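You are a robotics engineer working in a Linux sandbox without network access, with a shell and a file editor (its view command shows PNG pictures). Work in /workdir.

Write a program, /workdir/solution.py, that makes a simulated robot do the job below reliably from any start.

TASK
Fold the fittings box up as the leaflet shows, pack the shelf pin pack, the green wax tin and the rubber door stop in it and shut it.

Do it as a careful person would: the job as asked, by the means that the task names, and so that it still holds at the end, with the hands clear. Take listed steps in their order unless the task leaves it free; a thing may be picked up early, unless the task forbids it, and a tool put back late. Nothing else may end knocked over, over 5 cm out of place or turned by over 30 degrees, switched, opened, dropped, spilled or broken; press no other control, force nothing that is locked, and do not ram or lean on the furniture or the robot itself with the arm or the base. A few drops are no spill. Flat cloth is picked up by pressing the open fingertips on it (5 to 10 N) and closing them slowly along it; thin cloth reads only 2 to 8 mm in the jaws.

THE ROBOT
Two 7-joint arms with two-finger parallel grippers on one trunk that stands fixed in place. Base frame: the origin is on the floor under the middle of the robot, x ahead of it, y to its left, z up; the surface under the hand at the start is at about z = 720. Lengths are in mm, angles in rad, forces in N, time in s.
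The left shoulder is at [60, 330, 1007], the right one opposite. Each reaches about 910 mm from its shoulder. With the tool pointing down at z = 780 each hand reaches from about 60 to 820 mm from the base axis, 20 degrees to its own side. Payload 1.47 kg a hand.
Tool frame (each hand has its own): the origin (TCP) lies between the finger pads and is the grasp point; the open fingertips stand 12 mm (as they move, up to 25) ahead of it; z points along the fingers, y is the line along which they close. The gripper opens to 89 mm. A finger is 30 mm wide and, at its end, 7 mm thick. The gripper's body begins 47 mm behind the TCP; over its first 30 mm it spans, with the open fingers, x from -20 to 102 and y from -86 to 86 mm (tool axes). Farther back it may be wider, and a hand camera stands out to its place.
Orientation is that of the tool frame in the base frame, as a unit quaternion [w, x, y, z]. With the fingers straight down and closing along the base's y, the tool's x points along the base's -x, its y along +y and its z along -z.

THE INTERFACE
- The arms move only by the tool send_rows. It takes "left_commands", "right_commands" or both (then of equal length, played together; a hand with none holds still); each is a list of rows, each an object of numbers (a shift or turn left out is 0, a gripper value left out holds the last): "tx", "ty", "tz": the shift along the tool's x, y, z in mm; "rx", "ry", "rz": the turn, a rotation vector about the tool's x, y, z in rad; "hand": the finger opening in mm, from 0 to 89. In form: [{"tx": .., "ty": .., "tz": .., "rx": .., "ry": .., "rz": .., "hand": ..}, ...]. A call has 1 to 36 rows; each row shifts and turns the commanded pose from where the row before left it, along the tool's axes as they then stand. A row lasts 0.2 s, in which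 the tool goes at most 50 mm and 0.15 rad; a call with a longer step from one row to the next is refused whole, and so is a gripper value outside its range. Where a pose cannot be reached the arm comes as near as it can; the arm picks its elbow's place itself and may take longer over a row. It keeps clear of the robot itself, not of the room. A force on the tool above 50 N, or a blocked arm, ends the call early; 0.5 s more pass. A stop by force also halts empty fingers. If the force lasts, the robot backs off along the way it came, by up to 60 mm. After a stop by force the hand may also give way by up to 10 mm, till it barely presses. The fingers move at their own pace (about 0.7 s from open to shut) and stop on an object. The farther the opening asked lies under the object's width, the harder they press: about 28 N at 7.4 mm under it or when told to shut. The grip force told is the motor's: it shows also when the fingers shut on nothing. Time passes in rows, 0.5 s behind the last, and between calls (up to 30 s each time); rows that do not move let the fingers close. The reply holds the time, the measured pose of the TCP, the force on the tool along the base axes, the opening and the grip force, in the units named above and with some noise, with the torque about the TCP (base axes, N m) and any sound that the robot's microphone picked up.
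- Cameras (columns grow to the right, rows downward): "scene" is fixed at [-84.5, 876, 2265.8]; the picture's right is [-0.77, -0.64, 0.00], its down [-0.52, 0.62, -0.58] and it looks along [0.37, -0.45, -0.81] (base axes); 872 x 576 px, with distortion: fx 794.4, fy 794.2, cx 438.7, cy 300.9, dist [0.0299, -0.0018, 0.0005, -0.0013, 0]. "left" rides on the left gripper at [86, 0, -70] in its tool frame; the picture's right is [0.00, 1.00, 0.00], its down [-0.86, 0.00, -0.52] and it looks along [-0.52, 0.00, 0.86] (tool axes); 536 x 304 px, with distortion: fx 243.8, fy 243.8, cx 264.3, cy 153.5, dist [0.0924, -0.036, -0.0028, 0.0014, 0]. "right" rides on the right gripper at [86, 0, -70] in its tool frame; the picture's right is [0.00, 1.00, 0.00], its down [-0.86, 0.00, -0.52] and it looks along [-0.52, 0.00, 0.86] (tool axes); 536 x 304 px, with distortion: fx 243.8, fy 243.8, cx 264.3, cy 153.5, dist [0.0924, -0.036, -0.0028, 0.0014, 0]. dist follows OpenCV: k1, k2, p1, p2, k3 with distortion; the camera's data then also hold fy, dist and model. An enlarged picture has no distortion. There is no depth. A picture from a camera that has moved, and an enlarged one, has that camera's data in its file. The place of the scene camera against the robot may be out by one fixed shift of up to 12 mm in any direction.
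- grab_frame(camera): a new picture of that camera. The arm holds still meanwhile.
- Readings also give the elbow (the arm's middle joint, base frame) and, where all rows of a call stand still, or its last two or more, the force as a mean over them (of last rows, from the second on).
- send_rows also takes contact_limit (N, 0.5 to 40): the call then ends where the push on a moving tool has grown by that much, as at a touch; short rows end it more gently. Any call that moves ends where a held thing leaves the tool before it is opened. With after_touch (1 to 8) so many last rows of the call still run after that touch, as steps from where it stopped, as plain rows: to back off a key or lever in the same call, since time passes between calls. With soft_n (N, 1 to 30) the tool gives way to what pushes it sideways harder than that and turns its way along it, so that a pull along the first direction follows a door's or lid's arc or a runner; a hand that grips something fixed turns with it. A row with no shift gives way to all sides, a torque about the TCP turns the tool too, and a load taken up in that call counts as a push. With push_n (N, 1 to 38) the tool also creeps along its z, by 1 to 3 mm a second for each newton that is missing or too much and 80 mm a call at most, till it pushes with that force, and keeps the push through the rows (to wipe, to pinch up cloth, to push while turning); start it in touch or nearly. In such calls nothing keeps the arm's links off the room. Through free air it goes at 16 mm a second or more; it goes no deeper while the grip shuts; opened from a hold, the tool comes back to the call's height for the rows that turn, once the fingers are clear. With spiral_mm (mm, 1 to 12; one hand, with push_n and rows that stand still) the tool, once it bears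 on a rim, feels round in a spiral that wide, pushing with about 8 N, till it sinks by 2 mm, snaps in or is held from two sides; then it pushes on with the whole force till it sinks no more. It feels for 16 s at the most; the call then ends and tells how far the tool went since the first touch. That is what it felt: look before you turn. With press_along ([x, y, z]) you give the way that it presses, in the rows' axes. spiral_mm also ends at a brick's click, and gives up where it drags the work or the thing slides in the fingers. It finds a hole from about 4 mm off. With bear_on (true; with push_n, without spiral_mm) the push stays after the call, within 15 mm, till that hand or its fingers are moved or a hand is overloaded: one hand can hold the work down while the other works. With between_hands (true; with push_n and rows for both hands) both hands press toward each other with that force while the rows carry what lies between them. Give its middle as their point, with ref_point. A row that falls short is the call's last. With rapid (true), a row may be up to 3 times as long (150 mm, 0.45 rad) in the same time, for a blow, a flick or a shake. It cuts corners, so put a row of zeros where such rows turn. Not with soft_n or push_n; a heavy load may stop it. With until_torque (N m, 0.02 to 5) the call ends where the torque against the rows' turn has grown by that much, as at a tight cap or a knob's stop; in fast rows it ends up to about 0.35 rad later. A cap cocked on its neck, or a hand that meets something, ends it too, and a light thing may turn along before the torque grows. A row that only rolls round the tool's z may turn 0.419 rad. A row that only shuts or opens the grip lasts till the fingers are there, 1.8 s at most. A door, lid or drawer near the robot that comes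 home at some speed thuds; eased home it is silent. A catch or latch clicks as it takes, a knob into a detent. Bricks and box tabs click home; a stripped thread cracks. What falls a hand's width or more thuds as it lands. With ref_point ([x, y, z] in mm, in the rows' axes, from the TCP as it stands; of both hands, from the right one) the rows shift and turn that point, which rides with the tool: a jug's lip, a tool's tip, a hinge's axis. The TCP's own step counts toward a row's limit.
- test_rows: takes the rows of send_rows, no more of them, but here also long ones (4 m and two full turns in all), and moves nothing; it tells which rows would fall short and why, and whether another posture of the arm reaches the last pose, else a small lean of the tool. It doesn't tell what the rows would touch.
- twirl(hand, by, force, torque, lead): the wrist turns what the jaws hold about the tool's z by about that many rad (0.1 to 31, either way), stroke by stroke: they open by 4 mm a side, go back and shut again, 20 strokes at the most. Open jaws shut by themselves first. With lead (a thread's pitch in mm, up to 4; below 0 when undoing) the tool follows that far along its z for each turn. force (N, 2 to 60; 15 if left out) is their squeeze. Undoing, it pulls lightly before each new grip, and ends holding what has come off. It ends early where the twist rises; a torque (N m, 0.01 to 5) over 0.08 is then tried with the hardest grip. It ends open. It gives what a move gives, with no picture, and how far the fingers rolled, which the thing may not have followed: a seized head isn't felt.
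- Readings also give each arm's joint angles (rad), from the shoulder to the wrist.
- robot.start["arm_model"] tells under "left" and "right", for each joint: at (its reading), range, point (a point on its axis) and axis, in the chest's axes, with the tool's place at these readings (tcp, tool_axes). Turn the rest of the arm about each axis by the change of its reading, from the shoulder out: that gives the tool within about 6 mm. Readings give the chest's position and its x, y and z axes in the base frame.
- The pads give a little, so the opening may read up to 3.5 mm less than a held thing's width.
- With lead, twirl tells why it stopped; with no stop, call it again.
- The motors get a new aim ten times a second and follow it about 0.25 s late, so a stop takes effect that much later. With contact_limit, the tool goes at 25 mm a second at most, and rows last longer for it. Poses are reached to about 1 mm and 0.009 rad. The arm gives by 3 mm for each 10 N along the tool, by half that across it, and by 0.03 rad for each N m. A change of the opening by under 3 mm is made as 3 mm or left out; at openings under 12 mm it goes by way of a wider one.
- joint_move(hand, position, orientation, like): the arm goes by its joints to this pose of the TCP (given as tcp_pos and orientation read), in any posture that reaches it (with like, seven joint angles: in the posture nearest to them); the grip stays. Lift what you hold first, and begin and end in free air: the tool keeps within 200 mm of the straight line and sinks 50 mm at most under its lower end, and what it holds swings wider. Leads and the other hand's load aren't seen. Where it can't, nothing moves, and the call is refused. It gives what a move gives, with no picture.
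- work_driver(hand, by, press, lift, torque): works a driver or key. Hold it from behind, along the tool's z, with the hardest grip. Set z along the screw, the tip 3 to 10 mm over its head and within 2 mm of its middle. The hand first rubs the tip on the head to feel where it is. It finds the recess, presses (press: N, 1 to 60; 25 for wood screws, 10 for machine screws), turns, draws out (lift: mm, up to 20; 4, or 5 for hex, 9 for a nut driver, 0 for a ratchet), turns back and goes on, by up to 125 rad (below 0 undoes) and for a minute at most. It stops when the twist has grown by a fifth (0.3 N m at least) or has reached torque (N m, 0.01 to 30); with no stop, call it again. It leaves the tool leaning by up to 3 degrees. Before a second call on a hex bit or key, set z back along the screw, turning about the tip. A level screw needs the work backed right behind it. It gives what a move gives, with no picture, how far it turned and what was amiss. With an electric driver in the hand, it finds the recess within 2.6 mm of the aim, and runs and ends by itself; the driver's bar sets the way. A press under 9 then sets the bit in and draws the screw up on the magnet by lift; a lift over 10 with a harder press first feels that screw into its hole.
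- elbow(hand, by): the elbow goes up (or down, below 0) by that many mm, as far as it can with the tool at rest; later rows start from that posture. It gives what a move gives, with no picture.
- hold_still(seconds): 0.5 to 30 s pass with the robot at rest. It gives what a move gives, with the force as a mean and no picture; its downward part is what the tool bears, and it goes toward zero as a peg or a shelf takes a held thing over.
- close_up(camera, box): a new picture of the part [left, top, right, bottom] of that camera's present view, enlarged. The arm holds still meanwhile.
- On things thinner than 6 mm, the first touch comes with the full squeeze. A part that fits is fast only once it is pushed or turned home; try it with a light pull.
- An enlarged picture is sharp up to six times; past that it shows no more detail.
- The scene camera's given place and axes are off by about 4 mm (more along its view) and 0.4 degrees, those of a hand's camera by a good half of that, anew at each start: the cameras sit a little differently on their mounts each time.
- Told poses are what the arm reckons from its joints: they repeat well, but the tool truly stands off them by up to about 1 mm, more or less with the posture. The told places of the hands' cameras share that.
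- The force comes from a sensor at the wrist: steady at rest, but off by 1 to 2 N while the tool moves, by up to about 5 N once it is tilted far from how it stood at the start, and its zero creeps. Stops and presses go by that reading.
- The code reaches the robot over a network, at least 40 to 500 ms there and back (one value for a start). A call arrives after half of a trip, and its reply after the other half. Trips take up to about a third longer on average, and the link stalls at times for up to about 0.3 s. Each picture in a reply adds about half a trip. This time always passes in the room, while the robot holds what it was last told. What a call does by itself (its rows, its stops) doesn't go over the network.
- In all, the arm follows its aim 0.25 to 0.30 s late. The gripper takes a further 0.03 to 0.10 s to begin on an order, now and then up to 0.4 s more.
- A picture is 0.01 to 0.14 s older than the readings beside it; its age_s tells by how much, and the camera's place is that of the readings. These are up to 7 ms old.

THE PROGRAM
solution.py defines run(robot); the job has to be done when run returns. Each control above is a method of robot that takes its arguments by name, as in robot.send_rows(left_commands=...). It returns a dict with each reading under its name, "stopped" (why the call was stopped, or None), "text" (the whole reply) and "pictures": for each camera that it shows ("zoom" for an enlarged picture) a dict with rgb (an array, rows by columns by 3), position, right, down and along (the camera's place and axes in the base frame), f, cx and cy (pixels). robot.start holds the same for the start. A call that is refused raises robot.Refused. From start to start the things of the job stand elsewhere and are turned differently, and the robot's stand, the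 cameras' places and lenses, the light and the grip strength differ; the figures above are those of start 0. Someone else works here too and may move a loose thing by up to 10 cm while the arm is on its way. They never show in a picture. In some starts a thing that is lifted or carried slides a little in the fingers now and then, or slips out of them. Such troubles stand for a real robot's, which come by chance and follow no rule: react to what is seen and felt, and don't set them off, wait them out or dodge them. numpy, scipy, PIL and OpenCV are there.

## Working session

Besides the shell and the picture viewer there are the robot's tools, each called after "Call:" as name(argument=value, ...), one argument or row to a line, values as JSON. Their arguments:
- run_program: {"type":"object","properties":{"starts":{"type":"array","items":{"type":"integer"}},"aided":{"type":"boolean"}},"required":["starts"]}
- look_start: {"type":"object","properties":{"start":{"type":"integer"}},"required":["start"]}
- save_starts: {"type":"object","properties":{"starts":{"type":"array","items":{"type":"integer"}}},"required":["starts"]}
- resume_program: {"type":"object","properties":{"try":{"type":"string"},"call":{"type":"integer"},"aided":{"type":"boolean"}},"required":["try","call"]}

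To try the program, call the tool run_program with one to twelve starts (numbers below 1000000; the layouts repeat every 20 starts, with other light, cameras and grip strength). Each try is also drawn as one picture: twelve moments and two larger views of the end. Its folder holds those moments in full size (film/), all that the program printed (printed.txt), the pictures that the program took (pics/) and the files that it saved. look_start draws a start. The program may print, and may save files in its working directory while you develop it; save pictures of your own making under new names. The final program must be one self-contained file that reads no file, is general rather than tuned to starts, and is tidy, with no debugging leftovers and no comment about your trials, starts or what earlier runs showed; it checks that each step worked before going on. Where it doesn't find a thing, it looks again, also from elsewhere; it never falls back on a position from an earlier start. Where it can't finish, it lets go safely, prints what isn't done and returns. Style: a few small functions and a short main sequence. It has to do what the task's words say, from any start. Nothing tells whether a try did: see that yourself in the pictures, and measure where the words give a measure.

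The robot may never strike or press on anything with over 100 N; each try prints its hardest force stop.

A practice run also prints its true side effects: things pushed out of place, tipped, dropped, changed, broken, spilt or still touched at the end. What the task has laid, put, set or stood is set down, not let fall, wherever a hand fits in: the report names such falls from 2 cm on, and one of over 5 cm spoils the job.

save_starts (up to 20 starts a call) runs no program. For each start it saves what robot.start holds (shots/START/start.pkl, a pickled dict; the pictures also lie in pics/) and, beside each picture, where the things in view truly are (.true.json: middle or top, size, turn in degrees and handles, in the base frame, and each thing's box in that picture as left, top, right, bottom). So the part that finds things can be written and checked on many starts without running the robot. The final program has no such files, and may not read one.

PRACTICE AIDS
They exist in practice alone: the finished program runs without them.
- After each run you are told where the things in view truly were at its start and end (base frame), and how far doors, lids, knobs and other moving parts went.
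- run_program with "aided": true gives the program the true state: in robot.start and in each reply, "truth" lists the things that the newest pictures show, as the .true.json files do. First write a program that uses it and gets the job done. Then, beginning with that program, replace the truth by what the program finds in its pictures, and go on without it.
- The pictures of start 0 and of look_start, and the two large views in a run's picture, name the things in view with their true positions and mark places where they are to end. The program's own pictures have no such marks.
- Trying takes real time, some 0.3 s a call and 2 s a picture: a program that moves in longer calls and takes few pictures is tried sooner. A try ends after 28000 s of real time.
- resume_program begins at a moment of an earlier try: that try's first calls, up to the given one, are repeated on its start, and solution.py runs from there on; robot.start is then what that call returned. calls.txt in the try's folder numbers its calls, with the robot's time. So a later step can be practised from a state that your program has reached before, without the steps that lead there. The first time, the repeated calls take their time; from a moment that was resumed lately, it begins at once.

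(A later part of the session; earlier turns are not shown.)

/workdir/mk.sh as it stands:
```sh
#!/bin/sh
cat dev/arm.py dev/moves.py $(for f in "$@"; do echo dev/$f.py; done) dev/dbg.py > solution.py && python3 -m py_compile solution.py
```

```bash
cd /workdir && cat dev/dbg.py && cat dev/e.py && cat sm.py && cat lg.sh show.sh && ./mk.sh see job && ls runs | tail -20
```

```text
# ---------------- development only ----------------
import sys, json, pickle
_log = open('log.txt', 'w')
_print = print
def print(*a, **k): _print(*a, file=_log, flush=True, **k)
np.set_printoptions(precision=1, suppress=True, linewidth=220)
MODEL = {'left': {'at': [0.68801, -0.26267, -0.24958, 2.12476, -0.0672, 1.27252, -2.67507], 'range': [[-3.05433, 3.05433], [-2.02458, 2.05949], [-3.05433, 3.05433], [-0.05236, 3.15905], [-3.05433, 3.05433], [-1.65806, 3.10669], [-3.05433, 3.05433]], 'point': [[60.0, 330.0, 0.0], [60.0, 330.0, 0.0], [1.2, 378.3, 282.9], [47.4, 357.1, 296.2], [362.5, 204.4, 269.4], [362.5, 204.4, 269.4], [430.3, 170.2, 172.4]], 'axis': [[0.0, 0.0, -1.0], [0.635, 0.7725, 0.0], [0.2006, -0.1649, -0.9657], [0.431, 0.9001, -0.0641], [-0.8537, 0.4298, 0.294], [0.4497, 0.8932, 0.0001], [0.0001, -0.0001, 1.0]], 'slides': [False, False, False, False, False, False, False], 'tcp': [430.3, 170.2, 22.6], 'tool_axes': [[-1.0, -0.0001, 0.0001], [-0.0001, 1.0, 0.0001], [-0.0001, 0.0001, -1.0]]}, 'right': {'at': [1.47533, -0.43825, -0.86446, 2.01638, -0.33179, 1.42558, -2.43386], 'range': [[-3.05433, 3.05433], [-2.02458, 2.05949], [-3.05433, 3.05433], [-0.05236, 3.15905], [-3.05433, 3.05433], [-1.65806, 3.10669], [-3.05433, 3.05433]], 'point': [[60.0, -330.0, 0.0], [60.0, -330.0, 0.0], [48.1, -453.8, 265.3], [90.8, -426.9, 279.8], [372.5, -218.5, 303.7], [372.5, -218.5, 303.7], [430.4, -168.9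, 207.0]], 'axis': [[0.0, 0.0, 1.0], [-0.9954, 0.0954, 0.0], [-0.0405, -0.4224, 0.9055], [-0.5804, 0.7476, 0.3228], [0.7513, 0.6445, -0.1418], [-0.651, 0.759, 0.0003], [0.0021, 0.0022, -1.0]], 'slides': [False, False, False, False, False, False, False], 'tcp': [430.7, -168.5, 57.2], 'tool_axes': [[-1.0, -0.0012, -0.0021], [-0.0012, 1.0, 0.0022], [0.0021, 0.0022, -1.0]]}}
TRUTH, SHOWN, NCALL, BASE = {}, {}, [0], [0]
def _note(r):
    for t in r.get('truth') or []: TRUTH[t['name']] = t
def tbox():
    t = TRUTH['fittings box']
    return Box(*t['centre'][:2], t['yaw'])
def ang(n): return TRUTH['fittings box ' + n]['now']
def angles():
    out = []
    for k, t in sorted(TRUTH.items()):
        if 'now' in t and 'fittings' in k and abs(t['now'] - SHOWN.get(k, 0)) > 0.7:
            SHOWN[k] = t['now']
            out.append(f"{k[13:].replace('right ', 'R').replace('left ', 'L').replace(' ', '_')}={t['now']:.0f}")
    for k in ('fittings box', 'shelf pin pack', 'green wax tin', 'rubber door stop'):
        if k in TRUTH:
            t = TRUTH[k]; v = (*map(int, t['centre']), int(t['yaw'] % 360), t['tilt'])
            if k not in SHOWN or max(abs(p - q) for p, q in zip(v, SHOWN[k])) > 1:
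                SHOWN[k] = v; out.append(f"{k.split()[-1]}={v}".replace(' ', ''))
    return ' '.join(out)
_init, _call = Arms.__init__, Arms.call
def init(self, robot):
    robot.start.setdefault('arm_model', MODEL)
    _note(robot.start); _init(self, robot)
def call(self, control, **kw):
    r = _call(self, control, **kw); _note(r); NCALL[0] += 1
    f, names = sys._getframe(1), []
    while f and f.f_code.co_name != 'run':
        if 'self' not in f.f_locals and f.f_code.co_name not in ('attempt', '<lambda>', '<listcomp>', '<dictcomp>'): names.append(f'{f.f_code.co_name}:{f.f_lineno}')
        f = f.f_back
    s = f"[{NCALL[0] + BASE[0]}] {'<'.join(names[:2])} "
    if control in ('grab_frame', 'close_up'):
        json.dump(TRUTH, open(f'truth_{NCALL[0] + BASE[0]:03d}.json', 'w')); s += control
    else:
        box = tbox() if 'fittings box' in TRUTH else Box(540, -170, 180)
        for h in HANDS:
            if h + '_commands' in kw or kw.get('hand') == h or np.linalg.norm(self.force(h)) > 3:
                m = self.measured(h); F = box.axes.T @ self.force(h); p = box.local(m.tip)
                s += f"{h[0].upper()}({p[0]:.0f},{p[1]:.0f},{p[2]:.1f}) F({F[0]:.0f},{F[1]:.0f},{F[2]:.0f}) " + (f"w{m.gap:.1f} " if m.gap > 0.5 else '')
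    print(s, angles(), ('STOP ' + r['stopped'][:110]) if r.get('stopped') else '')
    for l in r['text'].split('\n'):
        if re.search('sound|click|thud|heard|crack|short', l) and 'truth' not in l: print('   >>', l[:200])
    return r
Arms.__init__, Arms.call = init, call
def resume_sync(a):
    for h in HANDS:
        if np.linalg.norm(a.force(h)) > 4: a.aim[h] = a.pushing(h, a.aim[h], -a.force(h))
if 'fit_box' in globals():
    _fit, _spot, _match = fit_box, spot_item, match
    def tname(n): return 'fittings box ' + n.replace('near', 'right').replace('far', 'left').replace('wing', 'lid wing').replace('flap', 'lid flap')
    def fit_box(view, box, folds, loose=()):
        box, f = _fit(view, box, folds, loose); s = LAST[0][0]
        t = TRUTH.get('fittings box')
        print(f"   fit {s:.2f}", (f"err {(box.origin[:2] - t['centre'][:2])} {wrap(box.yaw - t['yaw']):.1f}" if t else f'{box.origin[:2]} {box.yaw:.1f}'),
              ' '.join(f"{n.replace(' ', '_')}:{f[n]:.0f}/{TRUTH.get(tname(n), {}).get('now', -999):.0f}" for n in loose))
        return box, f
    LAST = [None]
    def match(*a, **k):
        LAST[0] = _match(*a, **k); return LAST[0]
    def spot_item(view, item, *a):
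        r = _spot(view, item, *a); s = r[0]; x, y = r[1].origin[:2]; yaw = r[1].yaw; t = TRUTH.get(item.name)
        print(f"   spot {item.name.split()[-1]} {s:.2f}", (f"err {vec(x, y) - t['centre'][:2]}" + (f" {wrap(2 * (yaw - t['yaw'])) / 2:.0f}" if item.length > item.width else '')) if t else (x, y, yaw)) if s > 0.4 else None
        return r

def resumed(robot, call, up):
    job = Job(robot); BASE[0] = call
    resume_sync(job.arms)
    job.box = job.goal = tbox()
    job.folds.update({n: 90 for n in job.folds if re.search(up, n)})
    return job

def run(robot):
    job = resumed(robot, 218, 'side|ear$')
    job.box = job.box.shifted(vec(2, 1, 0))
    fold_front(job)
import sys,glob,re,os
ds=sorted(glob.glob('runs/*')); last=ds[-1].split('/')[1][:3]
pat=sys.argv[1] if len(sys.argv)>1 else last
for d in sorted(glob.glob(f'runs/{pat}*')):
    print('#',d); cur={}; mx={}; out=[]
    for l in open(d+'/log.txt'):
        for k,v in re.findall(r'(\w+)=(\S+)',l):
            cur[k]=v
            try: mx[k]=max(mx.get(k,-999),float(v))
            except ValueError: pass
        if 'grab_frame' in l:
            out.append(re.match(r'\[\d+\]',l).group(0)+' '+' '.join(f"{k}={v}"+(f"^{mx[k]:.0f}" if k in mx and mx[k]>float(v)+3 else '') for k,v in cur.items())); cur={}; mx={}
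        elif l.startswith('   '): out[-1]+=' |'+l.strip()
        elif not l.startswith('[') or ('STOP' in l and 'left the tool' not in l and 'as much as was asked' not in l): out.append(l.strip()[:200])
    print('\n'.join(out), cur or '')
    print(''.join(open(d+'/printed.txt').readlines()[-1:]))
#!/bin/sh
for d in $(ls -d runs/* | tail -${1:-1}); do echo $d; cat $d/log.txt; tail -n 12 $d/printed.txt; done
show () 
{ 
    awk -v a=$2 -v b=$3 '{ if (match($0,/^\[[0-9]+\]/)) n=substr($0,2,RLENGTH-2)+0; if (n>=a && n<=b) print }' runs/$1/log.txt | grep -v "travel:\|stand_by" | cut -c1-190
}
show "$@"
077_start5
077_start7
077_start9
078_start9
079_start5
080_start11
080_start15
080_start19
080_start5
081_start19
082_start20
082_start21
082_start23
082_start24
082_start30
082_start35
083_start24
084_start24
085_start24
086_start35
```

View /workdir/start0/pics/000_scene.png

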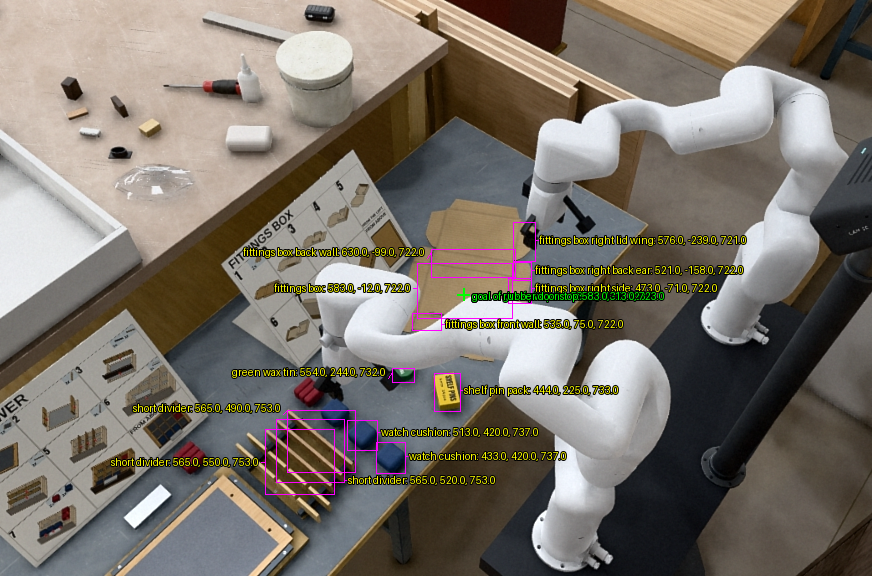

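Call:
run_program(
  starts=[55,44,33,34,36,37,28],
  aided=true,
)

```text
start 55: the program ran to its end; ended at 1408 s after 565 calls; force stops 0; side effects: none; picture: runs/087_start55/film.png
truly, at the start (base frame, mm): fittings box middle [592.0, -46.0, 722.0], turned -167.0 degrees; shelf pin pack middle [488.0, 175.0, 733.0], turned 3.0 degrees; fittings box inside top [593.0, -48.0, 723.0], turned -167.0 degrees; green wax tin middle [695.0, 179.0, 732.0], turned -108.0 degrees; rubber door stop middle [739.0, 300.0, 735.0], turned 87.0 degrees; fittings box right back ear middle [494.0, -171.0, 722.0], turned to 0.0 degrees (shut 90.0, open 0.0); fittings box right side middle [471.0, -75.0, 722.0], turned to -0.0 degrees (shut 90.0, open 0.0); fittings box right lid wing middle [526.0, -263.0, 721.0], turned to 0.0 degrees (shut 90.0, open 0.0); fittings box right front ear middle [448.0, 24.0, 722.0], turned to -0.0 degrees (shut 90.0, open 0.0); fittings box back wall middle [615.0, -143.0, 722.0], turned to -0.1 degrees (shut 90.0, open 0.0); watch cushion middle [483.0, 420.0, 737.0], turned -90.0 degrees; fittings box lid middle [637.0, -234.0, 721.0], turned to 0.1 degrees (shut 90.0, open 0.0); fittings box front wall middle [569.0, 50.0, 722.0], turned to -0.0 degrees (shut 90.0, open 0.0); watch cushion middle [563.0, 420.0, 737.0], turned -90.0 degrees; fittings box wall top middle [563.0, 76.0, 722.0], turned to 0.0 degrees (shut 90.0, open 0.0); fittings box inner wall middle [558.0, 100.0, 722.0], turned to 0.0 degrees (shut 90.0, open 0.0)
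truly, at the end (base frame, mm): rubber door stop middle [545.0, -46.0, 738.0], turned -30.0 degrees; fittings box right side middle [486.0, -15.0, 744.0], turned to 91.0 degrees (shut 90.0, open 0.0); fittings box right lid wing middle [491.0, -19.0, 748.0], turned to 90.3 degrees (shut 90.0, open 0.0); watch cushion middle [483.0, 420.0, 737.0], turned -90.0 degrees; fittings box lid middle [588.0, -23.0, 765.0], turned to 93.7 degrees (shut 90.0, open 0.0); watch cushion middle [563.0, 420.0, 737.0], turned -90.0 degrees; watch cushion middle [643.0, 420.0, 737.0], turned -90.0 degrees; fittings box back wall middle [587.0, -93.0, 744.0], turned to 87.2 degrees (shut 90.0, open 0.0); short divider middle [615.0, 490.0, 753.0], turned 0.0 degrees; short divider middle [615.0, 520.0, 753.0], turned 0.0 degrees; ring pad middle [723.0, 420.0, 735.0], turned -90.0 degrees; short divider middle [615.0, 550.0, 753.0], turned 0.0 degrees
truly, parts that move: fittings box right back ear turns from 90 (shut) to 0 (open) degrees: 0 at the start, -78.9 to 168.1 on the way, 89.4 at the end; fittings box right side turns from 90 (shut) to 0 (open) degrees: -0 at the start, -0 to 161.2 on the way, 91 at the end; fittings box right lid wing turns from 90 (shut) to 0 (open) degrees: 0 at the start, 0 to 172 on the way, 90.3 at the end; fittings box right front ear turns from 90 (shut) to 0 (open) degrees: -0 at the start, -78.9 to 170.8 on the way, 89.6 at the end; fittings box back wall turns from 90 (shut) to 0 (open) degrees: -0.1 at the start, -0.1 to 90.6 on the way, 87.2 at the end; fittings box lid turns from 90 (shut) to 0 (open) degrees: 0.1 at the start, -0.1 to 93.7 on the way, 93.7 at the end; fittings box front wall turns from 90 (shut) to 0 (open) degrees: -0 at the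 start, -0.6 to 90.6 on the way, 89.4 at the end; fittings box wall top turns from 90 (shut) to 0 (open) degrees: 0 at the start, -0.2 to 97.3 on the way, 94 at the end

start 44: the program ran to its end; ended at 1108 s after 489 calls; force stops 0; side effects: none; picture: runs/087_start44/film.png
truly, at the start (base frame, mm): fittings box middle [555.0, -185.0, 722.0], turned 179.0 degrees; shelf pin pack middle [597.0, 177.0, 733.0], turned 134.0 degrees; fittings box inside top [555.0, -187.0, 723.0], turned 179.0 degrees; green wax tin middle [422.0, 172.0, 732.0], turned -60.0 degrees; rubber door stop middle [457.0, 62.0, 735.0], turned 137.0 degrees; fittings box back wall middle [554.0, -284.0, 722.0], turned to -0.1 degrees (shut 90.0, open 0.0); fittings box right back ear middle [430.0, -282.0, 722.0], turned to 0.0 degrees (shut 90.0, open 0.0); fittings box right side middle [431.0, -183.0, 722.0], turned to -0.0 degrees (shut 90.0, open 0.0); fittings box lid middle [552.0, -378.0, 721.0], turned to 0.1 degrees (shut 90.0, open 0.0); fittings box left back ear middle [678.0, -286.0, 722.0], turned to 0.0 degrees (shut 90.0, open 0.0); fittings box left side middle [680.0, -187.0, 722.0], turned to -0.0 degrees (shut 90.0, open 0.0); fittings box front wall middle [557.0, -86.0, 722.0], turned to -0.0 degrees (shut 90.0, open 0.0); fittings box right lid wing middle [438.0, -379.0, 721.0], turned to 0.0 degrees (shut 90.0, open 0.0); fittings box left lid wing middle [666.0, -383.0, 721.0], turned to 0.0 degrees (shut 90.0, open 0.0); fittings box wall top middle [558.0, -60.0, 722.0], turned to 0.0 degrees (shut 90.0, open 0.0); fittings box right front ear middle [433.0, -81.0, 722.0], turned to -0.0 degrees (shut 90.0, open 0.0)
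truly, at the end (base frame, mm): fittings box middle [544.0, -15.0, 721.0], turned -179.0 degrees; shelf pin pack middle [584.0, -13.0, 736.0], turned 91.0 degrees; fittings box inside top [544.0, -17.0, 723.0], turned -179.0 degrees; green wax tin middle [499.0, 12.0, 735.0], turned -111.0 degrees; rubber door stop middle [501.0, -46.0, 738.0], turned 113.0 degrees; watch cushion middle [433.0, 320.0, 737.0], turned -90.0 degrees; fittings box wall top middle [543.0, 59.0, 767.0], turned to 90.5 degrees (shut 90.0, open 0.0); watch cushion middle [513.0, 320.0, 737.0], turned -90.0 degrees; fittings box front wall middle [543.0, 62.0, 744.0], turned to 89.4 degrees (shut 90.0, open 0.0); fittings box lid flap middle [544.0, 50.0, 745.0], turned to 85.6 degrees (shut 90.0, open 0.0); watch cushion middle [593.0, 320.0, 737.0], turned -90.0 degrees; short divider middle [565.0, 390.0, 753.0], turned 0.0 degrees; fittings box right side middle [443.0, -16.0, 744.0], turned to 90.5 degrees (shut 90.0, open 0.0); fittings box right lid wing middle [447.0, -20.0, 748.0], turned to 89.2 degrees (shut 90.0, open 0.0); fittings box lid middle [544.0, -22.0, 765.0], turned to 94.0 degrees (shut 90.0, open 0.0); short divider middle [565.0, 420.0, 753.0], turned 0.0 degrees
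truly, parts that move: fittings box back wall turns from 90 (shut) to 0 (open) degrees: -0.1 at the start, -0.1 to 90.6 on the way, 87.3 at the end; fittings box right back ear turns from 90 (shut) to 0 (open) degrees: 0 at the start, -78.9 to 170.2 on the way, 89.4 at the end; fittings box right side turns from 90 (shut) to 0 (open) degrees: -0 at the start, -0 to 161.1 on the way, 90.5 at the end; fittings box lid turns from 90 (shut) to 0 (open) degrees: 0.1 at the start, -0.1 to 94 on the way, 94 at the end; fittings box left back ear turns from 90 (shut) to 0 (open) degrees: 0 at the start, -78.9 to 167.7 on the way, 89.5 at the end; fittings box left side turns from 90 (shut) to 0 (open) degrees: -0 at the start, -0 to 161 on the way, 91.6 at the end; fittings box front wall turns from 90 (shut) to 0 (open) degrees: -0 at the start, -0.9 to 90.5 on the way, 89.4 at the end; fittings box right lid wing turns from 90 (shut) to 0 (open) degrees: 0 at the start, 0 to 172 on the way, 89.2 at the end

start 33: the program ran to its end; ended at 1125 s after 513 calls; force stops 0; side effects: none; picture: runs/087_start33/film.png
truly, at the start (base frame, mm): fittings box middle [526.0, -115.0, 722.0], turned -149.0 degrees; shelf pin pack middle [468.0, 147.0, 733.0], turned -16.0 degrees; fittings box inside top [527.0, -116.0, 723.0], turned -149.0 degrees; green wax tin middle [601.0, 111.0, 732.0], turned -1.0 degrees; rubber door stop middle [663.0, 174.0, 735.0], turned 178.0 degrees; watch cushion middle [433.0, 320.0, 737.0], turned -90.0 degrees; fittings box right side middle [419.0, -178.0, 722.0], turned to -0.0 degrees (shut 90.0, open 0.0); fittings box right front ear middle [368.0, -90.0, 722.0], turned to -0.0 degrees (shut 90.0, open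 0.0); fittings box front wall middle [476.0, -29.0, 722.0], turned to -0.0 degrees (shut 90.0, open 0.0); watch cushion middle [513.0, 320.0, 737.0], turned -90.0 degrees; fittings box wall top middle [463.0, -7.0, 722.0], turned to 0.0 degrees (shut 90.0, open 0.0); fittings box inner wall middle [450.0, 15.0, 722.0], turned to 0.0 degrees (shut 90.0, open 0.0); fittings box right back ear middle [470.0, -263.0, 722.0], turned to 0.0 degrees (shut 90.0, open 0.0); fittings box back wall middle [577.0, -201.0, 722.0], turned to -0.1 degrees (shut 90.0, open 0.0); watch cushion middle [593.0, 320.0, 737.0], turned -90.0 degrees; short divider middle [565.0, 390.0, 753.0], turned 0.0 degrees
truly, at the end (base frame, mm): rubber door stop middle [502.0, -48.0, 738.0], turned 177.0 degrees; watch cushion middle [433.0, 320.0, 737.0], turned -90.0 degrees; watch cushion middle [513.0, 320.0, 737.0], turned -90.0 degrees; fittings box wall top middle [543.0, 54.0, 766.0], turned to 91.9 degrees (shut 90.0, open 0.0); fittings box front wall middle [543.0, 57.0, 744.0], turned to 89.4 degrees (shut 90.0, open 0.0); fittings box lid flap middle [543.0, 46.0, 746.0], turned to 85.9 degrees (shut 90.0, open 0.0); watch cushion middle [593.0, 320.0, 737.0], turned -90.0 degrees; short divider middle [565.0, 390.0, 753.0], turned 0.0 degrees; fittings box right side middle [442.0, -21.0, 744.0], turned to 90.8 degrees (shut 90.0, open 0.0); fittings box lid middle [544.0, -27.0, 765.0], turned to 93.7 degrees (shut 90.0, open 0.0); short divider middle [565.0, 420.0, 753.0], turned 0.0 degrees; ring pad middle [673.0, 320.0, 735.0], turned -90.0 degrees; short divider middle [565.0, 450.0, 753.0], turned 0.0 degrees; fittings box left side middle [645.0, -19.0, 744.0], turned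 to 91.1 degrees (shut 90.0, open 0.0); long divider middle [565.0, 480.0, 753.0], turned 0.0 degrees; long divider middle [565.0, 510.0, 753.0], turned 0.0 degrees
truly, parts that move: fittings box right side turns from 90 (shut) to 0 (open) degrees: -0 at the start, -0 to 161.2 on the way, 90.8 at the end; fittings box right front ear turns from 90 (shut) to 0 (open) degrees: -0 at the start, -78.9 to 168.8 on the way, 89.6 at the end; fittings box front wall turns from 90 (shut) to 0 (open) degrees: -0 at the start, -0.5 to 90.6 on the way, 89.4 at the end; fittings box wall top turns from 90 (shut) to 0 (open) degrees: 0 at the start, -0.2 to 98.3 on the way, 91.9 at the end; fittings box inner wall turns from 90 (shut) to 0 (open) degrees: 0 at the start, 0 to 109 on the way, 87.2 at the end; fittings box right back ear turns from 90 (shut) to 0 (open) degrees: 0 at the start, -78.9 to 170.5 on the way, 89.4 at the end; fittings box back wall turns from 90 (shut) to 0 (open) degrees: -0.1 at the start, -0.3 to 90.6 on the way, 87.2 at the end; fittings box left front ear turns from 90 (shut) to 0 (open) degrees: -0 at the start, -78.9 to 168.6 on the way, 89.6 at the end

start 34: the program ran to its end; ended at 1149 s after 493 calls; force stops 0; side effects: none; picture: runs/087_start34/film.png
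truly, at the start (base frame, mm): fittings box middle [567.0, -125.0, 721.0], turned 167.0 degrees; shelf pin pack middle [667.0, 194.0, 733.0], turned 146.0 degrees; fittings box inside top [567.0, -126.0, 723.0], turned 167.0 degrees; green wax tin middle [421.0, 196.0, 732.0], turned -36.0 degrees; rubber door stop middle [545.0, 135.0, 735.0], turned 40.0 degrees; fittings box back wall middle [544.0, -221.0, 721.0], turned to -0.0 degrees (shut 90.0, open 0.0); fittings box lid middle [522.0, -313.0, 721.0], turned to 0.0 degrees (shut 90.0, open 0.0); fittings box right back ear middle [424.0, -192.0, 721.0], turned to 0.0 degrees (shut 90.0, open 0.0); fittings box left back ear middle [665.0, -249.0, 721.0], turned to 0.0 degrees (shut 90.0, open 0.0); fittings box right lid wing middle [411.0, -289.0, 721.0], turned to 0.0 degrees (shut 90.0, open 0.0); fittings box left lid wing middle [633.0, -342.0, 721.0], turned to 0.0 degrees (shut 90.0, open 0.0); fittings box right side middle [446.0, -96.0, 721.0], turned to 0.0 degrees (shut 90.0, open 0.0); fittings box left side middle [688.0, -154.0, 721.0], turned to 0.0 degrees (shut 90.0, open 0.0); fittings box lid flap middle [502.0, -400.0, 721.0], turned to 0.0 degrees (shut 90.0, open 0.0); watch cushion middle [433.0, 320.0, 737.0], turned -90.0 degrees; fittings box front wall middle [590.0, -28.0, 721.0], turned to -0.0 degrees (shut 90.0, open 0.0)
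truly, at the end (base frame, mm): fittings box middle [542.0, -15.0, 721.0], turned 179.0 degrees; shelf pin pack middle [581.0, -12.0, 736.0], turned 90.0 degrees; green wax tin middle [499.0, 17.0, 735.0], turned -92.0 degrees; rubber door stop middle [497.0, -36.0, 738.0], turned 47.0 degrees; watch cushion middle [433.0, 320.0, 737.0], turned -90.0 degrees; fittings box wall top middle [543.0, 58.0, 766.0], turned to 91.2 degrees (shut 90.0, open 0.0); watch cushion middle [513.0, 320.0, 737.0], turned -90.0 degrees; fittings box front wall middle [543.0, 62.0, 744.0], turned to 89.4 degrees (shut 90.0, open 0.0); fittings box inner wall middle [543.0, 55.0, 744.0], turned to 87.9 degrees (shut 90.0, open 0.0); fittings box lid flap middle [543.0, 50.0, 744.0], turned to 85.4 degrees (shut 90.0, open 0.0); watch cushion middle [593.0, 320.0, 737.0], turned -90.0 degrees; fittings box right side middle [441.0, -13.0, 744.0], turned to 90.5 degrees (shut 90.0, open 0.0); short divider middle [565.0, 390.0, 753.0], turned 0.0 degrees; fittings box right lid wing middle [445.0, -18.0, 747.0], turned to 89.2 degrees (shut 90.0, open 0.0); fittings box lid middle [542.0, -22.0, 765.0], turned to 94.2 degrees (shut 90.0, open 0.0); ring pad middle [673.0, 320.0, 735.0], turned -90.0 degrees
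truly, parts that move: fittings box back wall turns from 90 (shut) to 0 (open) degrees: -0 at the start, -0.4 to 90.6 on the way, 87.3 at the end; fittings box lid turns from 90 (shut) to 0 (open) degrees: 0 at the start, -0.1 to 94.2 on the way, 94.2 at the end; fittings box right back ear turns from 90 (shut) to 0 (open) degrees: 0 at the start, -78.9 to 171.1 on the way, 89.4 at the end; fittings box left back ear turns from 90 (shut) to 0 (open) degrees: 0 at the start, -78.9 to 169.7 on the way, 89.4 at the end; fittings box right lid wing turns from 90 (shut) to 0 (open) degrees: 0 at the start, 0 to 172 on the way, 89.2 at the end; fittings box left lid wing turns from 90 (shut) to 0 (open) degrees: 0 at the start, 0 to 172 on the way, 94.2 at the end; fittings box right side turns from 90 (shut) to 0 (open) degrees: 0 at the start, 0 to 161.2 on the way, 90.5 at the end; fittings box left side turns from 90 (shut) to 0 (open) degrees: 0 at the start, 0 to 161 on the way, 91.3 at the end

start 36: the program ran to its end; ended at 1087 s after 475 calls; force stops 0; side effects: none; picture: runs/087_start36/film.png
truly, at the start (base frame, mm): fittings box middle [592.0, -165.0, 721.0], turned -167.0 degrees; shelf pin pack middle [422.0, 158.0, 733.0], turned 59.0 degrees; fittings box inside top [592.0, -166.0, 723.0], turned -167.0 degrees; green wax tin middle [619.0, 153.0, 732.0], turned -142.0 degrees; rubber door stop middle [621.0, 244.0, 735.0], turned -33.0 degrees; short divider middle [565.0, 390.0, 753.0], turned 0.0 degrees; short divider middle [565.0, 420.0, 753.0], turned 0.0 degrees; watch cushion middle [593.0, 320.0, 737.0], turned -90.0 degrees; watch cushion middle [513.0, 320.0, 737.0], turned -90.0 degrees; short divider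 middle [565.0, 450.0, 753.0], turned 0.0 degrees; fittings box back wall middle [614.0, -261.0, 721.0], turned to -0.0 degrees (shut 90.0, open 0.0); ring pad middle [673.0, 320.0, 735.0], turned -90.0 degrees; watch cushion middle [433.0, 320.0, 737.0], turned -90.0 degrees; long divider middle [565.0, 480.0, 753.0], turned 0.0 degrees; fittings box front wall middle [569.0, -68.0, 721.0], turned to -0.0 degrees (shut 90.0, open 0.0); fittings box right side middle [471.0, -192.0, 721.0], turned to 0.0 degrees (shut 90.0, open 0.0)
truly, at the end (base frame, mm): rubber door stop middle [499.0, -42.0, 738.0], turned -39.0 degrees; watch cushion middle [433.0, 320.0, 737.0], turned -90.0 degrees; watch cushion middle [513.0, 320.0, 737.0], turned -90.0 degrees; watch cushion middle [593.0, 320.0, 737.0], turned -90.0 degrees; short divider middle [565.0, 390.0, 753.0], turned 0.0 degrees; short divider middle [565.0, 420.0, 753.0], turned 0.0 degrees; ring pad middle [673.0, 320.0, 735.0], turned -90.0 degrees; short divider middle [565.0, 450.0, 753.0], turned 0.0 degrees; long divider middle [565.0, 480.0, 753.0], turned 0.0 degrees; long divider middle [565.0, 510.0, 753.0], turned 0.0 degrees
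truly, parts that move: fittings box back wall turns from 90 (shut) to 0 (open) degrees: -0 at the start, -0.3 to 90.6 on the way, 87.3 at the end; fittings box front wall turns from 90 (shut) to 0 (open) degrees: -0 at the start, -1.3 to 90.5 on the way, 89.4 at the end; fittings box right side turns from 90 (shut) to 0 (open) degrees: 0 at the start, 0 to 161.2 on the way, 90.6 at the end; fittings box left side turns from 90 (shut) to 0 (open) degrees: 0 at the start, 0 to 160.9 on the way, 91.2 at the end; fittings box right back ear turns from 90 (shut) to 0 (open) degrees: 0 at the start, -78.9 to 169.3 on the way, 89.4 at the end; fittings box wall top turns from 90 (shut) to 0 (open) degrees: -0 at the start, -0.2 to 95.8 on the way, 90.9 at the end; fittings box left back ear turns from 90 (shut) to 0 (open) degrees: 0 at the start, -78.9 to 169 on the way, 89.4 at the end; fittings box inner wall turns from 90 (shut) to 0 (open) degrees: 0 at the start, 0 to 108.7 on the way, 88.2 at the end

start 37: the program ran to its end; ended at 1050 s after 472 calls; force stops 0; side effects: none; picture: runs/087_start37/film.png
truly, at the start (base frame, mm): fittings box middle [563.0, -133.0, 721.0], turned -167.0 degrees; shelf pin pack middle [563.0, 200.0, 733.0], turned -165.0 degrees; fittings box inside top [564.0, -135.0, 723.0], turned -167.0 degrees; green wax tin middle [697.0, 120.0, 732.0], turned -55.0 degrees; rubber door stop middle [479.0, 115.0, 735.0], turned 164.0 degrees; fittings box right back ear middle [464.0, -256.0, 721.0], turned to 0.0 degrees (shut 90.0, open 0.0); fittings box back wall middle [585.0, -230.0, 721.0], turned to -0.0 degrees (shut 90.0, open 0.0); fittings box right lid wing middle [495.0, -349.0, 721.0],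 turned to 0.0 degrees (shut 90.0, open 0.0); fittings box lid middle [605.0, -322.0, 721.0], turned to 0.0 degrees (shut 90.0, open 0.0); fittings box right side middle [442.0, -160.0, 721.0], turned to 0.0 degrees (shut 90.0, open 0.0); fittings box lid flap middle [625.0, -409.0, 721.0], turned to 0.0 degrees (shut 90.0, open 0.0); fittings box left back ear middle [706.0, -202.0, 721.0], turned to 0.0 degrees (shut 90.0, open 0.0); fittings box left lid wing middle [717.0, -299.0, 721.0], turned to 0.0 degrees (shut 90.0, open 0.0); fittings box right front ear middle [420.0, -61.0, 721.0], turned to -0.0 degrees (shut 90.0, open 0.0); fittings box front wall middle [541.0, -36.0, 721.0], turned to -0.0 degrees (shut 90.0, open 0.0); watch cushion middle [433.0, 270.0, 737.0], turned -90.0 degrees
truly, at the end (base frame, mm): fittings box middle [542.0, -20.0, 721.0], turned 180.0 degrees; shelf pin pack middle [581.0, -22.0, 736.0], turned 90.0 degrees; green wax tin middle [498.0, 7.0, 735.0], turned -81.0 degrees; rubber door stop middle [497.0, -48.0, 738.0], turned 162.0 degrees; watch cushion middle [433.0, 270.0, 737.0], turned -90.0 degrees; watch cushion middle [513.0, 270.0, 737.0], turned -90.0 degrees; fittings box wall top middle [542.0, 53.0, 766.0], turned to 90.9 degrees (shut 90.0, open 0.0); watch cushion middle [593.0, 270.0, 737.0], turned -90.0 degrees; fittings box front wall middle [542.0, 56.0, 744.0], turned to 89.3 degrees (shut 90.0, open 0.0); short divider middle [565.0, 340.0, 753.0], turned 0.0 degrees; fittings box inner wall middle [542.0, 49.0, 744.0], turned to 88.2 degrees (shut 90.0, open 0.0); fittings box lid flap middle [542.0, 45.0, 746.0], turned to 85.8 degrees (shut 90.0, open 0.0); fittings box right side middle [441.0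, -20.0, 744.0], turned to 90.4 degrees (shut 90.0, open 0.0); fittings box lid middle [542.0, -27.0, 765.0], turned to 93.8 degrees (shut 90.0, open 0.0); ring pad middle [673.0, 270.0, 735.0], turned -90.0 degrees; fittings box left lid wing middle [638.0, -25.0, 748.0], turned to 94.2 degrees (shut 90.0, open 0.0)
truly, parts that move: fittings box right back ear turns from 90 (shut) to 0 (open) degrees: 0 at the start, -78.9 to 170.1 on the way, 89.4 at the end; fittings box back wall turns from 90 (shut) to 0 (open) degrees: -0 at the start, -0.1 to 90.6 on the way, 87.3 at the end; fittings box right lid wing turns from 90 (shut) to 0 (open) degrees: 0 at the start, 0 to 172 on the way, 89.5 at the end; fittings box lid turns from 90 (shut) to 0 (open) degrees: 0 at the start, 0 to 93.8 on the way, 93.8 at the end; fittings box right side turns from 90 (shut) to 0 (open) degrees: 0 at the start, 0 to 161.2 on the way, 90.4 at the end; fittings box lid flap turns from 90 (shut) to 0 (open) degrees: 0 at the start, 0 to 104.5 on the way, 85.8 at the end; fittings box left back ear turns from 90 (shut) to 0 (open) degrees: 0 at the start, -78.9 to 169 on the way, 89.4 at the end; fittings box left lid wing turns from 90 (shut) to 0 (open) degrees: 0 at the start, 0 to 172 on the way, 94.2 at the end

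start 28: the program ran to its end; ended at 1182 s after 513 calls; force stops 0; side effects: none; picture: runs/087_start28/film.png
truly, at the start (base frame, mm): fittings box middle [563.0, -130.0, 722.0], turned -172.0 degrees; shelf pin pack middle [653.0, 256.0, 733.0], turned 158.0 degrees; fittings box inside top [564.0, -132.0, 723.0], turned -172.0 degrees; green wax tin middle [443.0, 236.0, 732.0], turned -152.0 degrees; rubber door stop middle [737.0, 77.0, 735.0], turned -144.0 degrees; fittings box right side middle [441.0, -148.0, 722.0], turned to -0.0 degrees (shut 90.0, open 0.0); fittings box right back ear middle [455.0, -245.0, 722.0], turned to 0.0 degrees (shut 90.0, open 0.0); fittings box right front ear middle [426.0, -47.0, 722.0], turned to -0.0 degrees (shut 90.0, open 0.0); fittings box back wall middle [578.0, -228.0, 722.0], turned to -0.1 degrees (shut 90.0, open 0.0); fittings box front wall middle [549.0, -32.0, 722.0], turned to -0.0 degrees (shut 90.0, open 0.0); fittings box wall top middle [546.0, -6.0, 722.0], turned to 0.0 degrees (shut 90.0, open 0.0); fittings box right lid wing middle [479.0, -341.0, 721.0], turned to 0.0 degrees (shut 90.0, open 0.0); fittings box inner wall middle [542.0, 19.0, 722.0], turned to 0.0 degrees (shut 90.0, open 0.0); fittings box lid middle [591.0, -321.0, 721.0], turned to 0.1 degrees (shut 90.0, open 0.0); fittings box left side middle [686.0, -112.0, 722.0], turned to -0.0 degrees (shut 90.0, open 0.0); watch cushion middle [433.0, 420.0, 737.0], turned -90.0 degrees
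truly, at the end (base frame, mm): fittings box middle [542.0, -18.0, 721.0], turned -179.0 degrees; shelf pin pack middle [582.0, -15.0, 736.0], turned 91.0 degrees; fittings box inside top [542.0, -20.0, 723.0], turned -179.0 degrees; green wax tin middle [499.0, 10.0, 735.0], turned -152.0 degrees; rubber door stop middle [498.0, -46.0, 738.0], turned -168.0 degrees; fittings box wall top middle [542.0, 55.0, 766.0], turned to 91.0 degrees (shut 90.0, open 0.0); fittings box front wall middle [542.0, 59.0, 744.0], turned to 89.4 degrees (shut 90.0, open 0.0); fittings box inner wall middle [542.0, 52.0, 744.0], turned to 88.1 degrees (shut 90.0, open 0.0); fittings box right side middle [441.0, -19.0, 744.0], turned to 90.8 degrees (shut 90.0, open 0.0); fittings box lid middle [542.0, -25.0, 765.0], turned to 94.1 degrees (shut 90.0, open 0.0); fittings box left side middle [643.0, -17.0, 744.0], turned to 90.9 degrees (shut 90.0, open 0.0); short divider middle [565.0, 490.0, 753.0], turned 0.0 degrees; fittings box back wall middle [543.0, -96.0, 744.0], turned to 87.3 degrees (shut 90.0, open 0.0); ring pad middle [673.0, 420.0, 735.0], turned -90.0 degrees; short divider middle [565.0, 520.0, 753.0], turned 0.0 degrees; fittings box left back ear middle [619.0, -91.0, 744.0], turned to 89.4 degrees (shut 90.0, open 0.0)
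truly, parts that move: fittings box right side turns from 90 (shut) to 0 (open) degrees: -0 at the start, -0 to 161.2 on the way, 90.8 at the end; fittings box right back ear turns from 90 (shut) to 0 (open) degrees: 0 at the start, -78.9 to 170.3 on the way, 89.4 at the end; fittings box right front ear turns from 90 (shut) to 0 (open) degrees: -0 at the start, -78.9 to 169.8 on the way, 89.6 at the end; fittings box back wall turns from 90 (shut) to 0 (open) degrees: -0.1 at the start, -0.3 to 90.6 on the way, 87.3 at the end; fittings box front wall turns from 90 (shut) to 0 (open) degrees: -0 at the start, -0.7 to 90.5 on the way, 89.4 at the end; fittings box wall top turns from 90 (shut) to 0 (open) degrees: 0 at the start, -0.2 to 97.2 on the way, 91 at the end; fittings box right lid wing turns from 90 (shut) to 0 (open) degrees: 0 at the start, 0 to 172 on the way, 89.7 at the end; fittings box inner wall turns from 90 (shut) to 0 (open) degrees: 0 at the start, 0 to 108.9 on the way, 88.1 at the end
```

```bash
cd /workdir && python3 sm.py 087_start55 | cut -c1-260; for s in 44 33 34 36 37 28; do echo "== $s"; grep -v "^\[\|^   " runs/087_start$s/log.txt | cut -c1-200; done
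```

```text
# runs/087_start55
[5] box=(592,-46,722,193,0) pack=(488,175,733,3,0) tin=(695,179,732,252,0) stop=(739,300,735,87,0) |fit 0.67 err [ 0. -2.] 0.2
[8]  |fit 0.84 err [-1.  -1.6] 0.2
[13]  |spot pack 0.87 err [ 2. -1.] 0 |spot tin 0.64 err [-1. -3.]
[16]  |spot pack 0.82 err [ 4. -1.] -3 |spot tin 0.80 err [ 3. -1.] |spot stop 0.85 err [-1. -6.]
[21]  |fit 0.84 err [-0.6 -2. ] 0.2
[43] box=(600,-161,722,184,0) |fit 0.89 err [-1.4 -1.6] -0.1
[46]  |fit 0.87 err [-0.6 -2. ] -0.1
[51]  |fit 0.87 err [ 2.8 -2.4] -0.1
[86]  |fit 0.72 err [ 0.  -1.4] -0.1 near_side:-2/0 near_front_ear:-0/0 near_back_ear:0/0
[120] Rside=84^161 box=(602,-161,721,185,0) Rback_ear=-44 Rfront_ear=-44 |fit 0.83 err [ 0.  -1.6] -0.1 near_side:82/84 near_front_ear:-44/-44 near_back_ear:-43/-44
[157] Lside=83^160 box=(600,-162,721,184,0) Lback_ear=-44^-26 Lfront_ear=-44^-26 |fit 0.81 err [ 0.  -1.8] -0.1 far_side:83/83 far_front_ear:-44/-44 far_back_ear:-44/-44
[192] Rfront_ear=91^171 Rside=91 Rback_ear=89^168 |fit 0.83 err [ 0.  -1.6] -0.1 near_side:91/91 near_front_ear:90/91 near_back_ear:90/89
[214] box=(552,-175,722,182,0) |fit 0.72 err [ 0.4 -1.6] -0.0
[249] Lfront_ear=90^169 Lside=91 Lback_ear=89^168 |fit 0.71 err [ 0.4 -2. ] -0.0 far_side:91/91 far_front_ear:91/90 far_back_ear:90/89
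Trying to roll the front wall: the inner wall did not roll over
[292] inner_wall=46^84 wall_top=56^97 front_wall=52^91 Lfront_ear=90 Rfront_ear=90 |fit 0.53 err [ 0.  -1.4] 0.3 front_wall:52/52 wall_top:90/56 inner_wall:1/46 |>> heard: click, click
[327] front_wall=90 inner_wall=87^109 wall_top=92 box=(553,-177,722,182,0) |fit 0.65 err [ 0.  -1.4] 0.2 front_wall:89/89 wall_top:90/92 inner_wall:90/87
[338] inner_wall=88 wall_top=91 box=(587,-21,722,180,0) |fit 0.62 err [-0.4 -1.8] -0.2
[341]  |fit 0.78 err [ 0. -1.] -0.4
[375] Rlid_wing=94^172 |fit 0.77 err [ 0.  -1.4] -0.1 near_wing:93/94
[412] Llid_wing=93^172 |fit 0.76 err [ 0.6 -1.4] 0.3 far_wing:95/93
[442] lid_flap=55^107 |fit 0.66 err [ 0. -1.] 0.4 flap:50/55
[447]  |spot pack 0.87 err [ 2. -1.] 0
[450]  |spot pack 0.82 err [ 4. -1.] 0
[453]  |spot pack 0.77 err [ 2. -1.] 0
[465] pack=(629,-20,736,270,0) |fit 0.67 err [ 0. -1.] 0.4 |spot pack 0.71 err [ 3. -2.] 0
[470]  |spot tin 0.64 err [-1. -3.]
[473]  |spot tin 0.79 err [ 3. -1.]
[476]  |spot tin 0.78 err [-1.  1.]
[488] tin=(545,5,735,250,0) |fit 0.64 err [ 0. -1.] 0.4 |spot tin 0.76 err [-1. -1.]
[493] 
[496]  |spot stop 0.86 err [-1. -6.]
[499]  |spot stop 0.85 err [1. 0.]
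[511] stop=(545,-51,738,330,0) |fit 0.63 err [ 0.  -1.4] 0.5 |spot stop 0.77 err [ 1. -1.]
[558] front_wall=89 inner_wall=85 wall_top=94 Rlid_wing=91 lid=94 back_wall=87^91 Lback_ear=89 Rback_ear=89 box=(588,-16,721,180,0) pack=(630,-15,736,270,0) tin=(546,11,735,250,0) stop=(545,-46,738,330,0) lid_flap=86^102 |fit 0.54 err [-0.4 -1.4] -0.7 back_wal
[563]  |fit 0.54 err [0.  0.2] -0.7 back_wall:87/87 lid:90/94
The box is folded, packed and shut. 

== 44
The box is folded, packed and shut.
== 33
The box is folded, packed and shut.
== 34
Trying to pack the shelf pin pack: stopped in row 11 (left hand): the held thing left the tool; the commanded pose is now the measured one
The box is folded, packed and shut.
== 36
The box is folded, packed and shut.
== 37
The box is folded, packed and shut.
== 28
Trying to pack the shelf pin pack: stopped in row 5 (left hand): the held thing left the tool; the commanded pose is now the measured one
Trying to pack the shelf pin pack: stopped in row 9 (left hand): the force on the tool changed by as much as was asked; the commanded pose now lies on the row's line, as far along as the tool got
The box is folded, packed and shut.
```

```bash
cd /workdir && bash show.sh 087_start55 249 327
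```

```text
[249] look:784<fold_ears:1033 grab_frame  
   fit 0.71 err [ 0.4 -2. ] -0.0 far_side:91/91 far_front_ear:91/90 far_back_ear:90/89
[255] hold:286<action:1038 R(-1,47,13.0) F(-0,-0,-0)   
[256] hold:287<action:1038 R(-0,48,3.7) F(-1,1,11)   
[257] press:279<hold:288 R(-0,48,3.3) F(1,2,26)   
[258] press:279<hold:288 R(0,48,3.3) F(-0,0,30)   
[262] action:1041<fold_front:1056 L(-0,-182,4.2) F(0,-0,0) R(0,48,3.3) F(0,0,29)   
[263] action:1041<fold_front:1056 L(-0,-181,-0.0) F(-0,-0,1) R(-0,48,3.3) F(-0,0,29)   
[264] action:1041<fold_front:1056 L(1,-177,0.1) F(3,-8,6) R(-0,48,3.3) F(-0,0,29)   
[265] action:1041<fold_front:1056 L(1,-176,0.0) F(1,-15,3) R(0,48,3.2) F(1,7,31)   
[266] action:1044<fold_front:1056 L(1,-165,31.4) F(-0,-12,5) R(-0,47,3.2) F(1,7,31)  inner_wall=17 wall_top=26 
[267] action:1044<fold_front:1056 L(1,-141,40.9) F(0,-5,3) R(-0,47,3.4) F(1,2,30)  inner_wall=54 wall_top=28 
[268] action:1044<fold_front:1056 L(0,-188,15.8) F(0,0,-0) R(-0,47,3.4) F(2,1,31)  front_wall=1 inner_wall=24 wall_top=12 
[269] raise_front:457<action:1046 L(-24,-183,7.2) F(-0,0,-0) R(-0,47,3.4) F(2,2,31)   
[270] raise_front:458<action:1046 L(-24,-80,58.7) F(0,-2,1) R(-0,47,3.4) F(1,1,30)  front_wall=82 inner_wall=31 wall_top=17 
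[271] raise_front:459<action:1046 L(-24,-74,62.0) F(-0,-1,3) R(-0,47,3.4) F(1,1,30)  front_wall=88 inner_wall=32 
[272] raise_front:460<action:1046 L(-24,-74,48.4) F(0,-1,24) R(-0,47,3.4) F(0,1,29)  front_wall=84 inner_wall=29 wall_top=78 
[273] raise_front:462<action:1046 L(-24,-75,47.2) F(-1,-1,25) R(-0,47,3.4) F(0,1,29)  front_wall=82 inner_wall=26 Lfront_ear=89 Rfront_ear=90 wall_top=88 
[274] crease_inner_wall:472<action:1047 L(-24,-50,32.6) F(-0,2,8) R(-0,47,3.4) F(1,1,30)  front_wall=86 inner_wall=49 wall_top=85 
[275] crease_inner_wall:472<action:1047 L(-24,-48,26.6) F(-1,3,7) R(-0,47,3.4) F(1,1,30)  front_wall=88 inner_wall=48 wall_top=97 
[276] crease_inner_wall:473<action:1047 L(-24,-87,99.1) F(-0,-0,0) w84.3 R(-0,47,3.4) F(1,1,30)  front_wall=51 inner_wall=25 wall_top=52 
[277] roll_front:496<action:1051 L(-25,-85,57.9) F(-0,-0,-0) w84.3 R(-0,47,3.4) F(1,1,30)   
[278] roll_front:497<action:1051 L(-25,-47,55.7) F(-1,-5,3) w86.0 R(-0,47,3.4) F(1,1,30)  front_wall=90 
[279] roll_front:498<action:1051 L(-25,-61,26.2) F(0,-6,4) w34.3 R(-0,47,3.4) F(1,2,30)  front_wall=91 inner_wall=36 Lfront_ear=90 wall_top=86 
[280] roll_front:500<action:1051 L(-23,-71,25.1) F(3,2,5) w17.2 R(1,47,3.4) F(0,1,30)  front_wall=89 inner_wall=62 Lfront_ear=90 wall_top=97 
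[281] pinch_front:510<action:1052 L(-26,-68,10.6) F(-2,6,0) w20.7 R(-0,48,3.3) F(1,1,30)  inner_wall=73 wall_top=89 
[282] pinch_front:510<action:1052 L(-26,-69,11.5) F(-4,4,1) w19.2 R(-0,47,3.3) F(1,0,30)  inner_wall=80 wall_top=84 
[283] pinch_front:510<action:1052 L(-26,-70,11.5) F(-3,3,1) w18.4 R(-0,47,3.3) F(1,0,30)  inner_wall=84 wall_top=82 
[284] pinch_front:510<action:1052 L(-27,-70,13.6) F(-1,1,4) w18.4 R(-0,47,3.3) F(1,0,30)  inner_wall=81 wall_top=84 
Trying to roll the front wall: the inner wall did not roll over
[285] let_go:799<fold_front:1056 L(-25,-68,16.0) F(1,2,1) w34.0 R(-0,47,3.3) F(1,0,30)  front_wall=87 inner_wall=67 wall_top=81 
[286] release:293<let_go:800 L(-24,-67,151.4) F(0,0,0) w33.7 R(-0,47,3.3) F(0,0,30)  front_wall=52 inner_wall=46 wall_top=56 
[287] release:293<let_go:800 R(1,48,149.9) F(-0,0,0)   
[292] look:784<fold_front:1056 grab_frame  
   fit 0.53 err [ 0.  -1.4] 0.3 front_wall:52/52 wall_top:90/56 inner_wall:1/46
[298] hold:286<action:1038 R(-1,46,12.8) F(-0,0,0)   
[299] hold:287<action:1038 R(-0,47,3.6) F(-0,-0,10)   
[300] press:279<hold:288 R(0,47,3.1) F(-0,2,26)   
[301] press:279<hold:288 R(0,47,3.2) F(0,-0,30)   
[305] roll_front:496<action:1051 L(-24,-85,57.4) F(0,0,0) w84.3 R(0,47,3.2) F(0,-0,29)   
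[306] roll_front:497<action:1051 L(-25,-46,54.6) F(-0,-4,3) w85.7 R(0,47,3.2) F(0,-0,29)  front_wall=90 
[307] roll_front:498<action:1051 L(-24,-61,23.9) F(-1,-5,2) w34.0 R(0,47,3.2) F(0,0,30)  inner_wall=56 wall_top=72 
[308] roll_front:500<action:1051 L(-25,-74,23.4) F(3,-2,0) w9.5 R(-0,46,3.2) F(-0,0,29)  inner_wall=109 wall_top=71 
[309] release:293<press_tabs_home:518 L(-24,-74,23.3) F(-0,0,4) w9.2 R(1,46,115.9) F(-0,-0,-0)  box=(553,-177,722,182,0) 
[313] hold:286<press_tabs_home:519 L(-24,-74,23.0) F(1,-0,4) w9.2 R(74,-74,59.7) F(-0,0,-0)  front_wall=90 inner_wall=107 wall_top=73 
[314] hold:287<press_tabs_home:519 L(-24,-74,22.9) F(0,0,4) w9.5 R(74,-73,50.2) F(-1,-0,6)   
[315] press:279<hold:288 L(-24,-74,22.8) F(-1,1,3) w9.5 R(74,-73,49.4) F(1,0,14)  inner_wall=106 wall_top=74 
[316] press:279<press_tabs_home:521 L(-24,-74,21.9) F(-2,2,1) w9.5 R(74,-73,48.3) F(4,1,32)  inner_wall=97 wall_top=84 
   >> heard: click, click
[317] press:279<press_tabs_home:521 R(74,-73,48.2) F(1,1,32)  inner_wall=95 wall_top=86 
[318] press_tabs_home:522<action:1053 L(-24,-74,22.0) F(0,0,-0) w29.6 R(73,-73,48.0) F(1,1,31)  inner_wall=88 wall_top=91 
[319] press:279<press_tabs_home:523 R(73,-73,47.8) F(1,1,35)  inner_wall=87 wall_top=92 
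[320] press_tabs_home:528<action:1053 L(-23,-74,111.5) F(0,0,-0) w29.6 R(73,-73,47.8) F(1,0,35)   
[321] release:293<press_tabs_home:529 R(74,-73,115.0) F(0,-0,-0)   
[327] look:784<fold_front:1056 grab_frame  
   fit 0.65 err [ 0.  -1.4] 0.2 front_wall:89/89 wall_top:90/92 inner_wall:90/87
```

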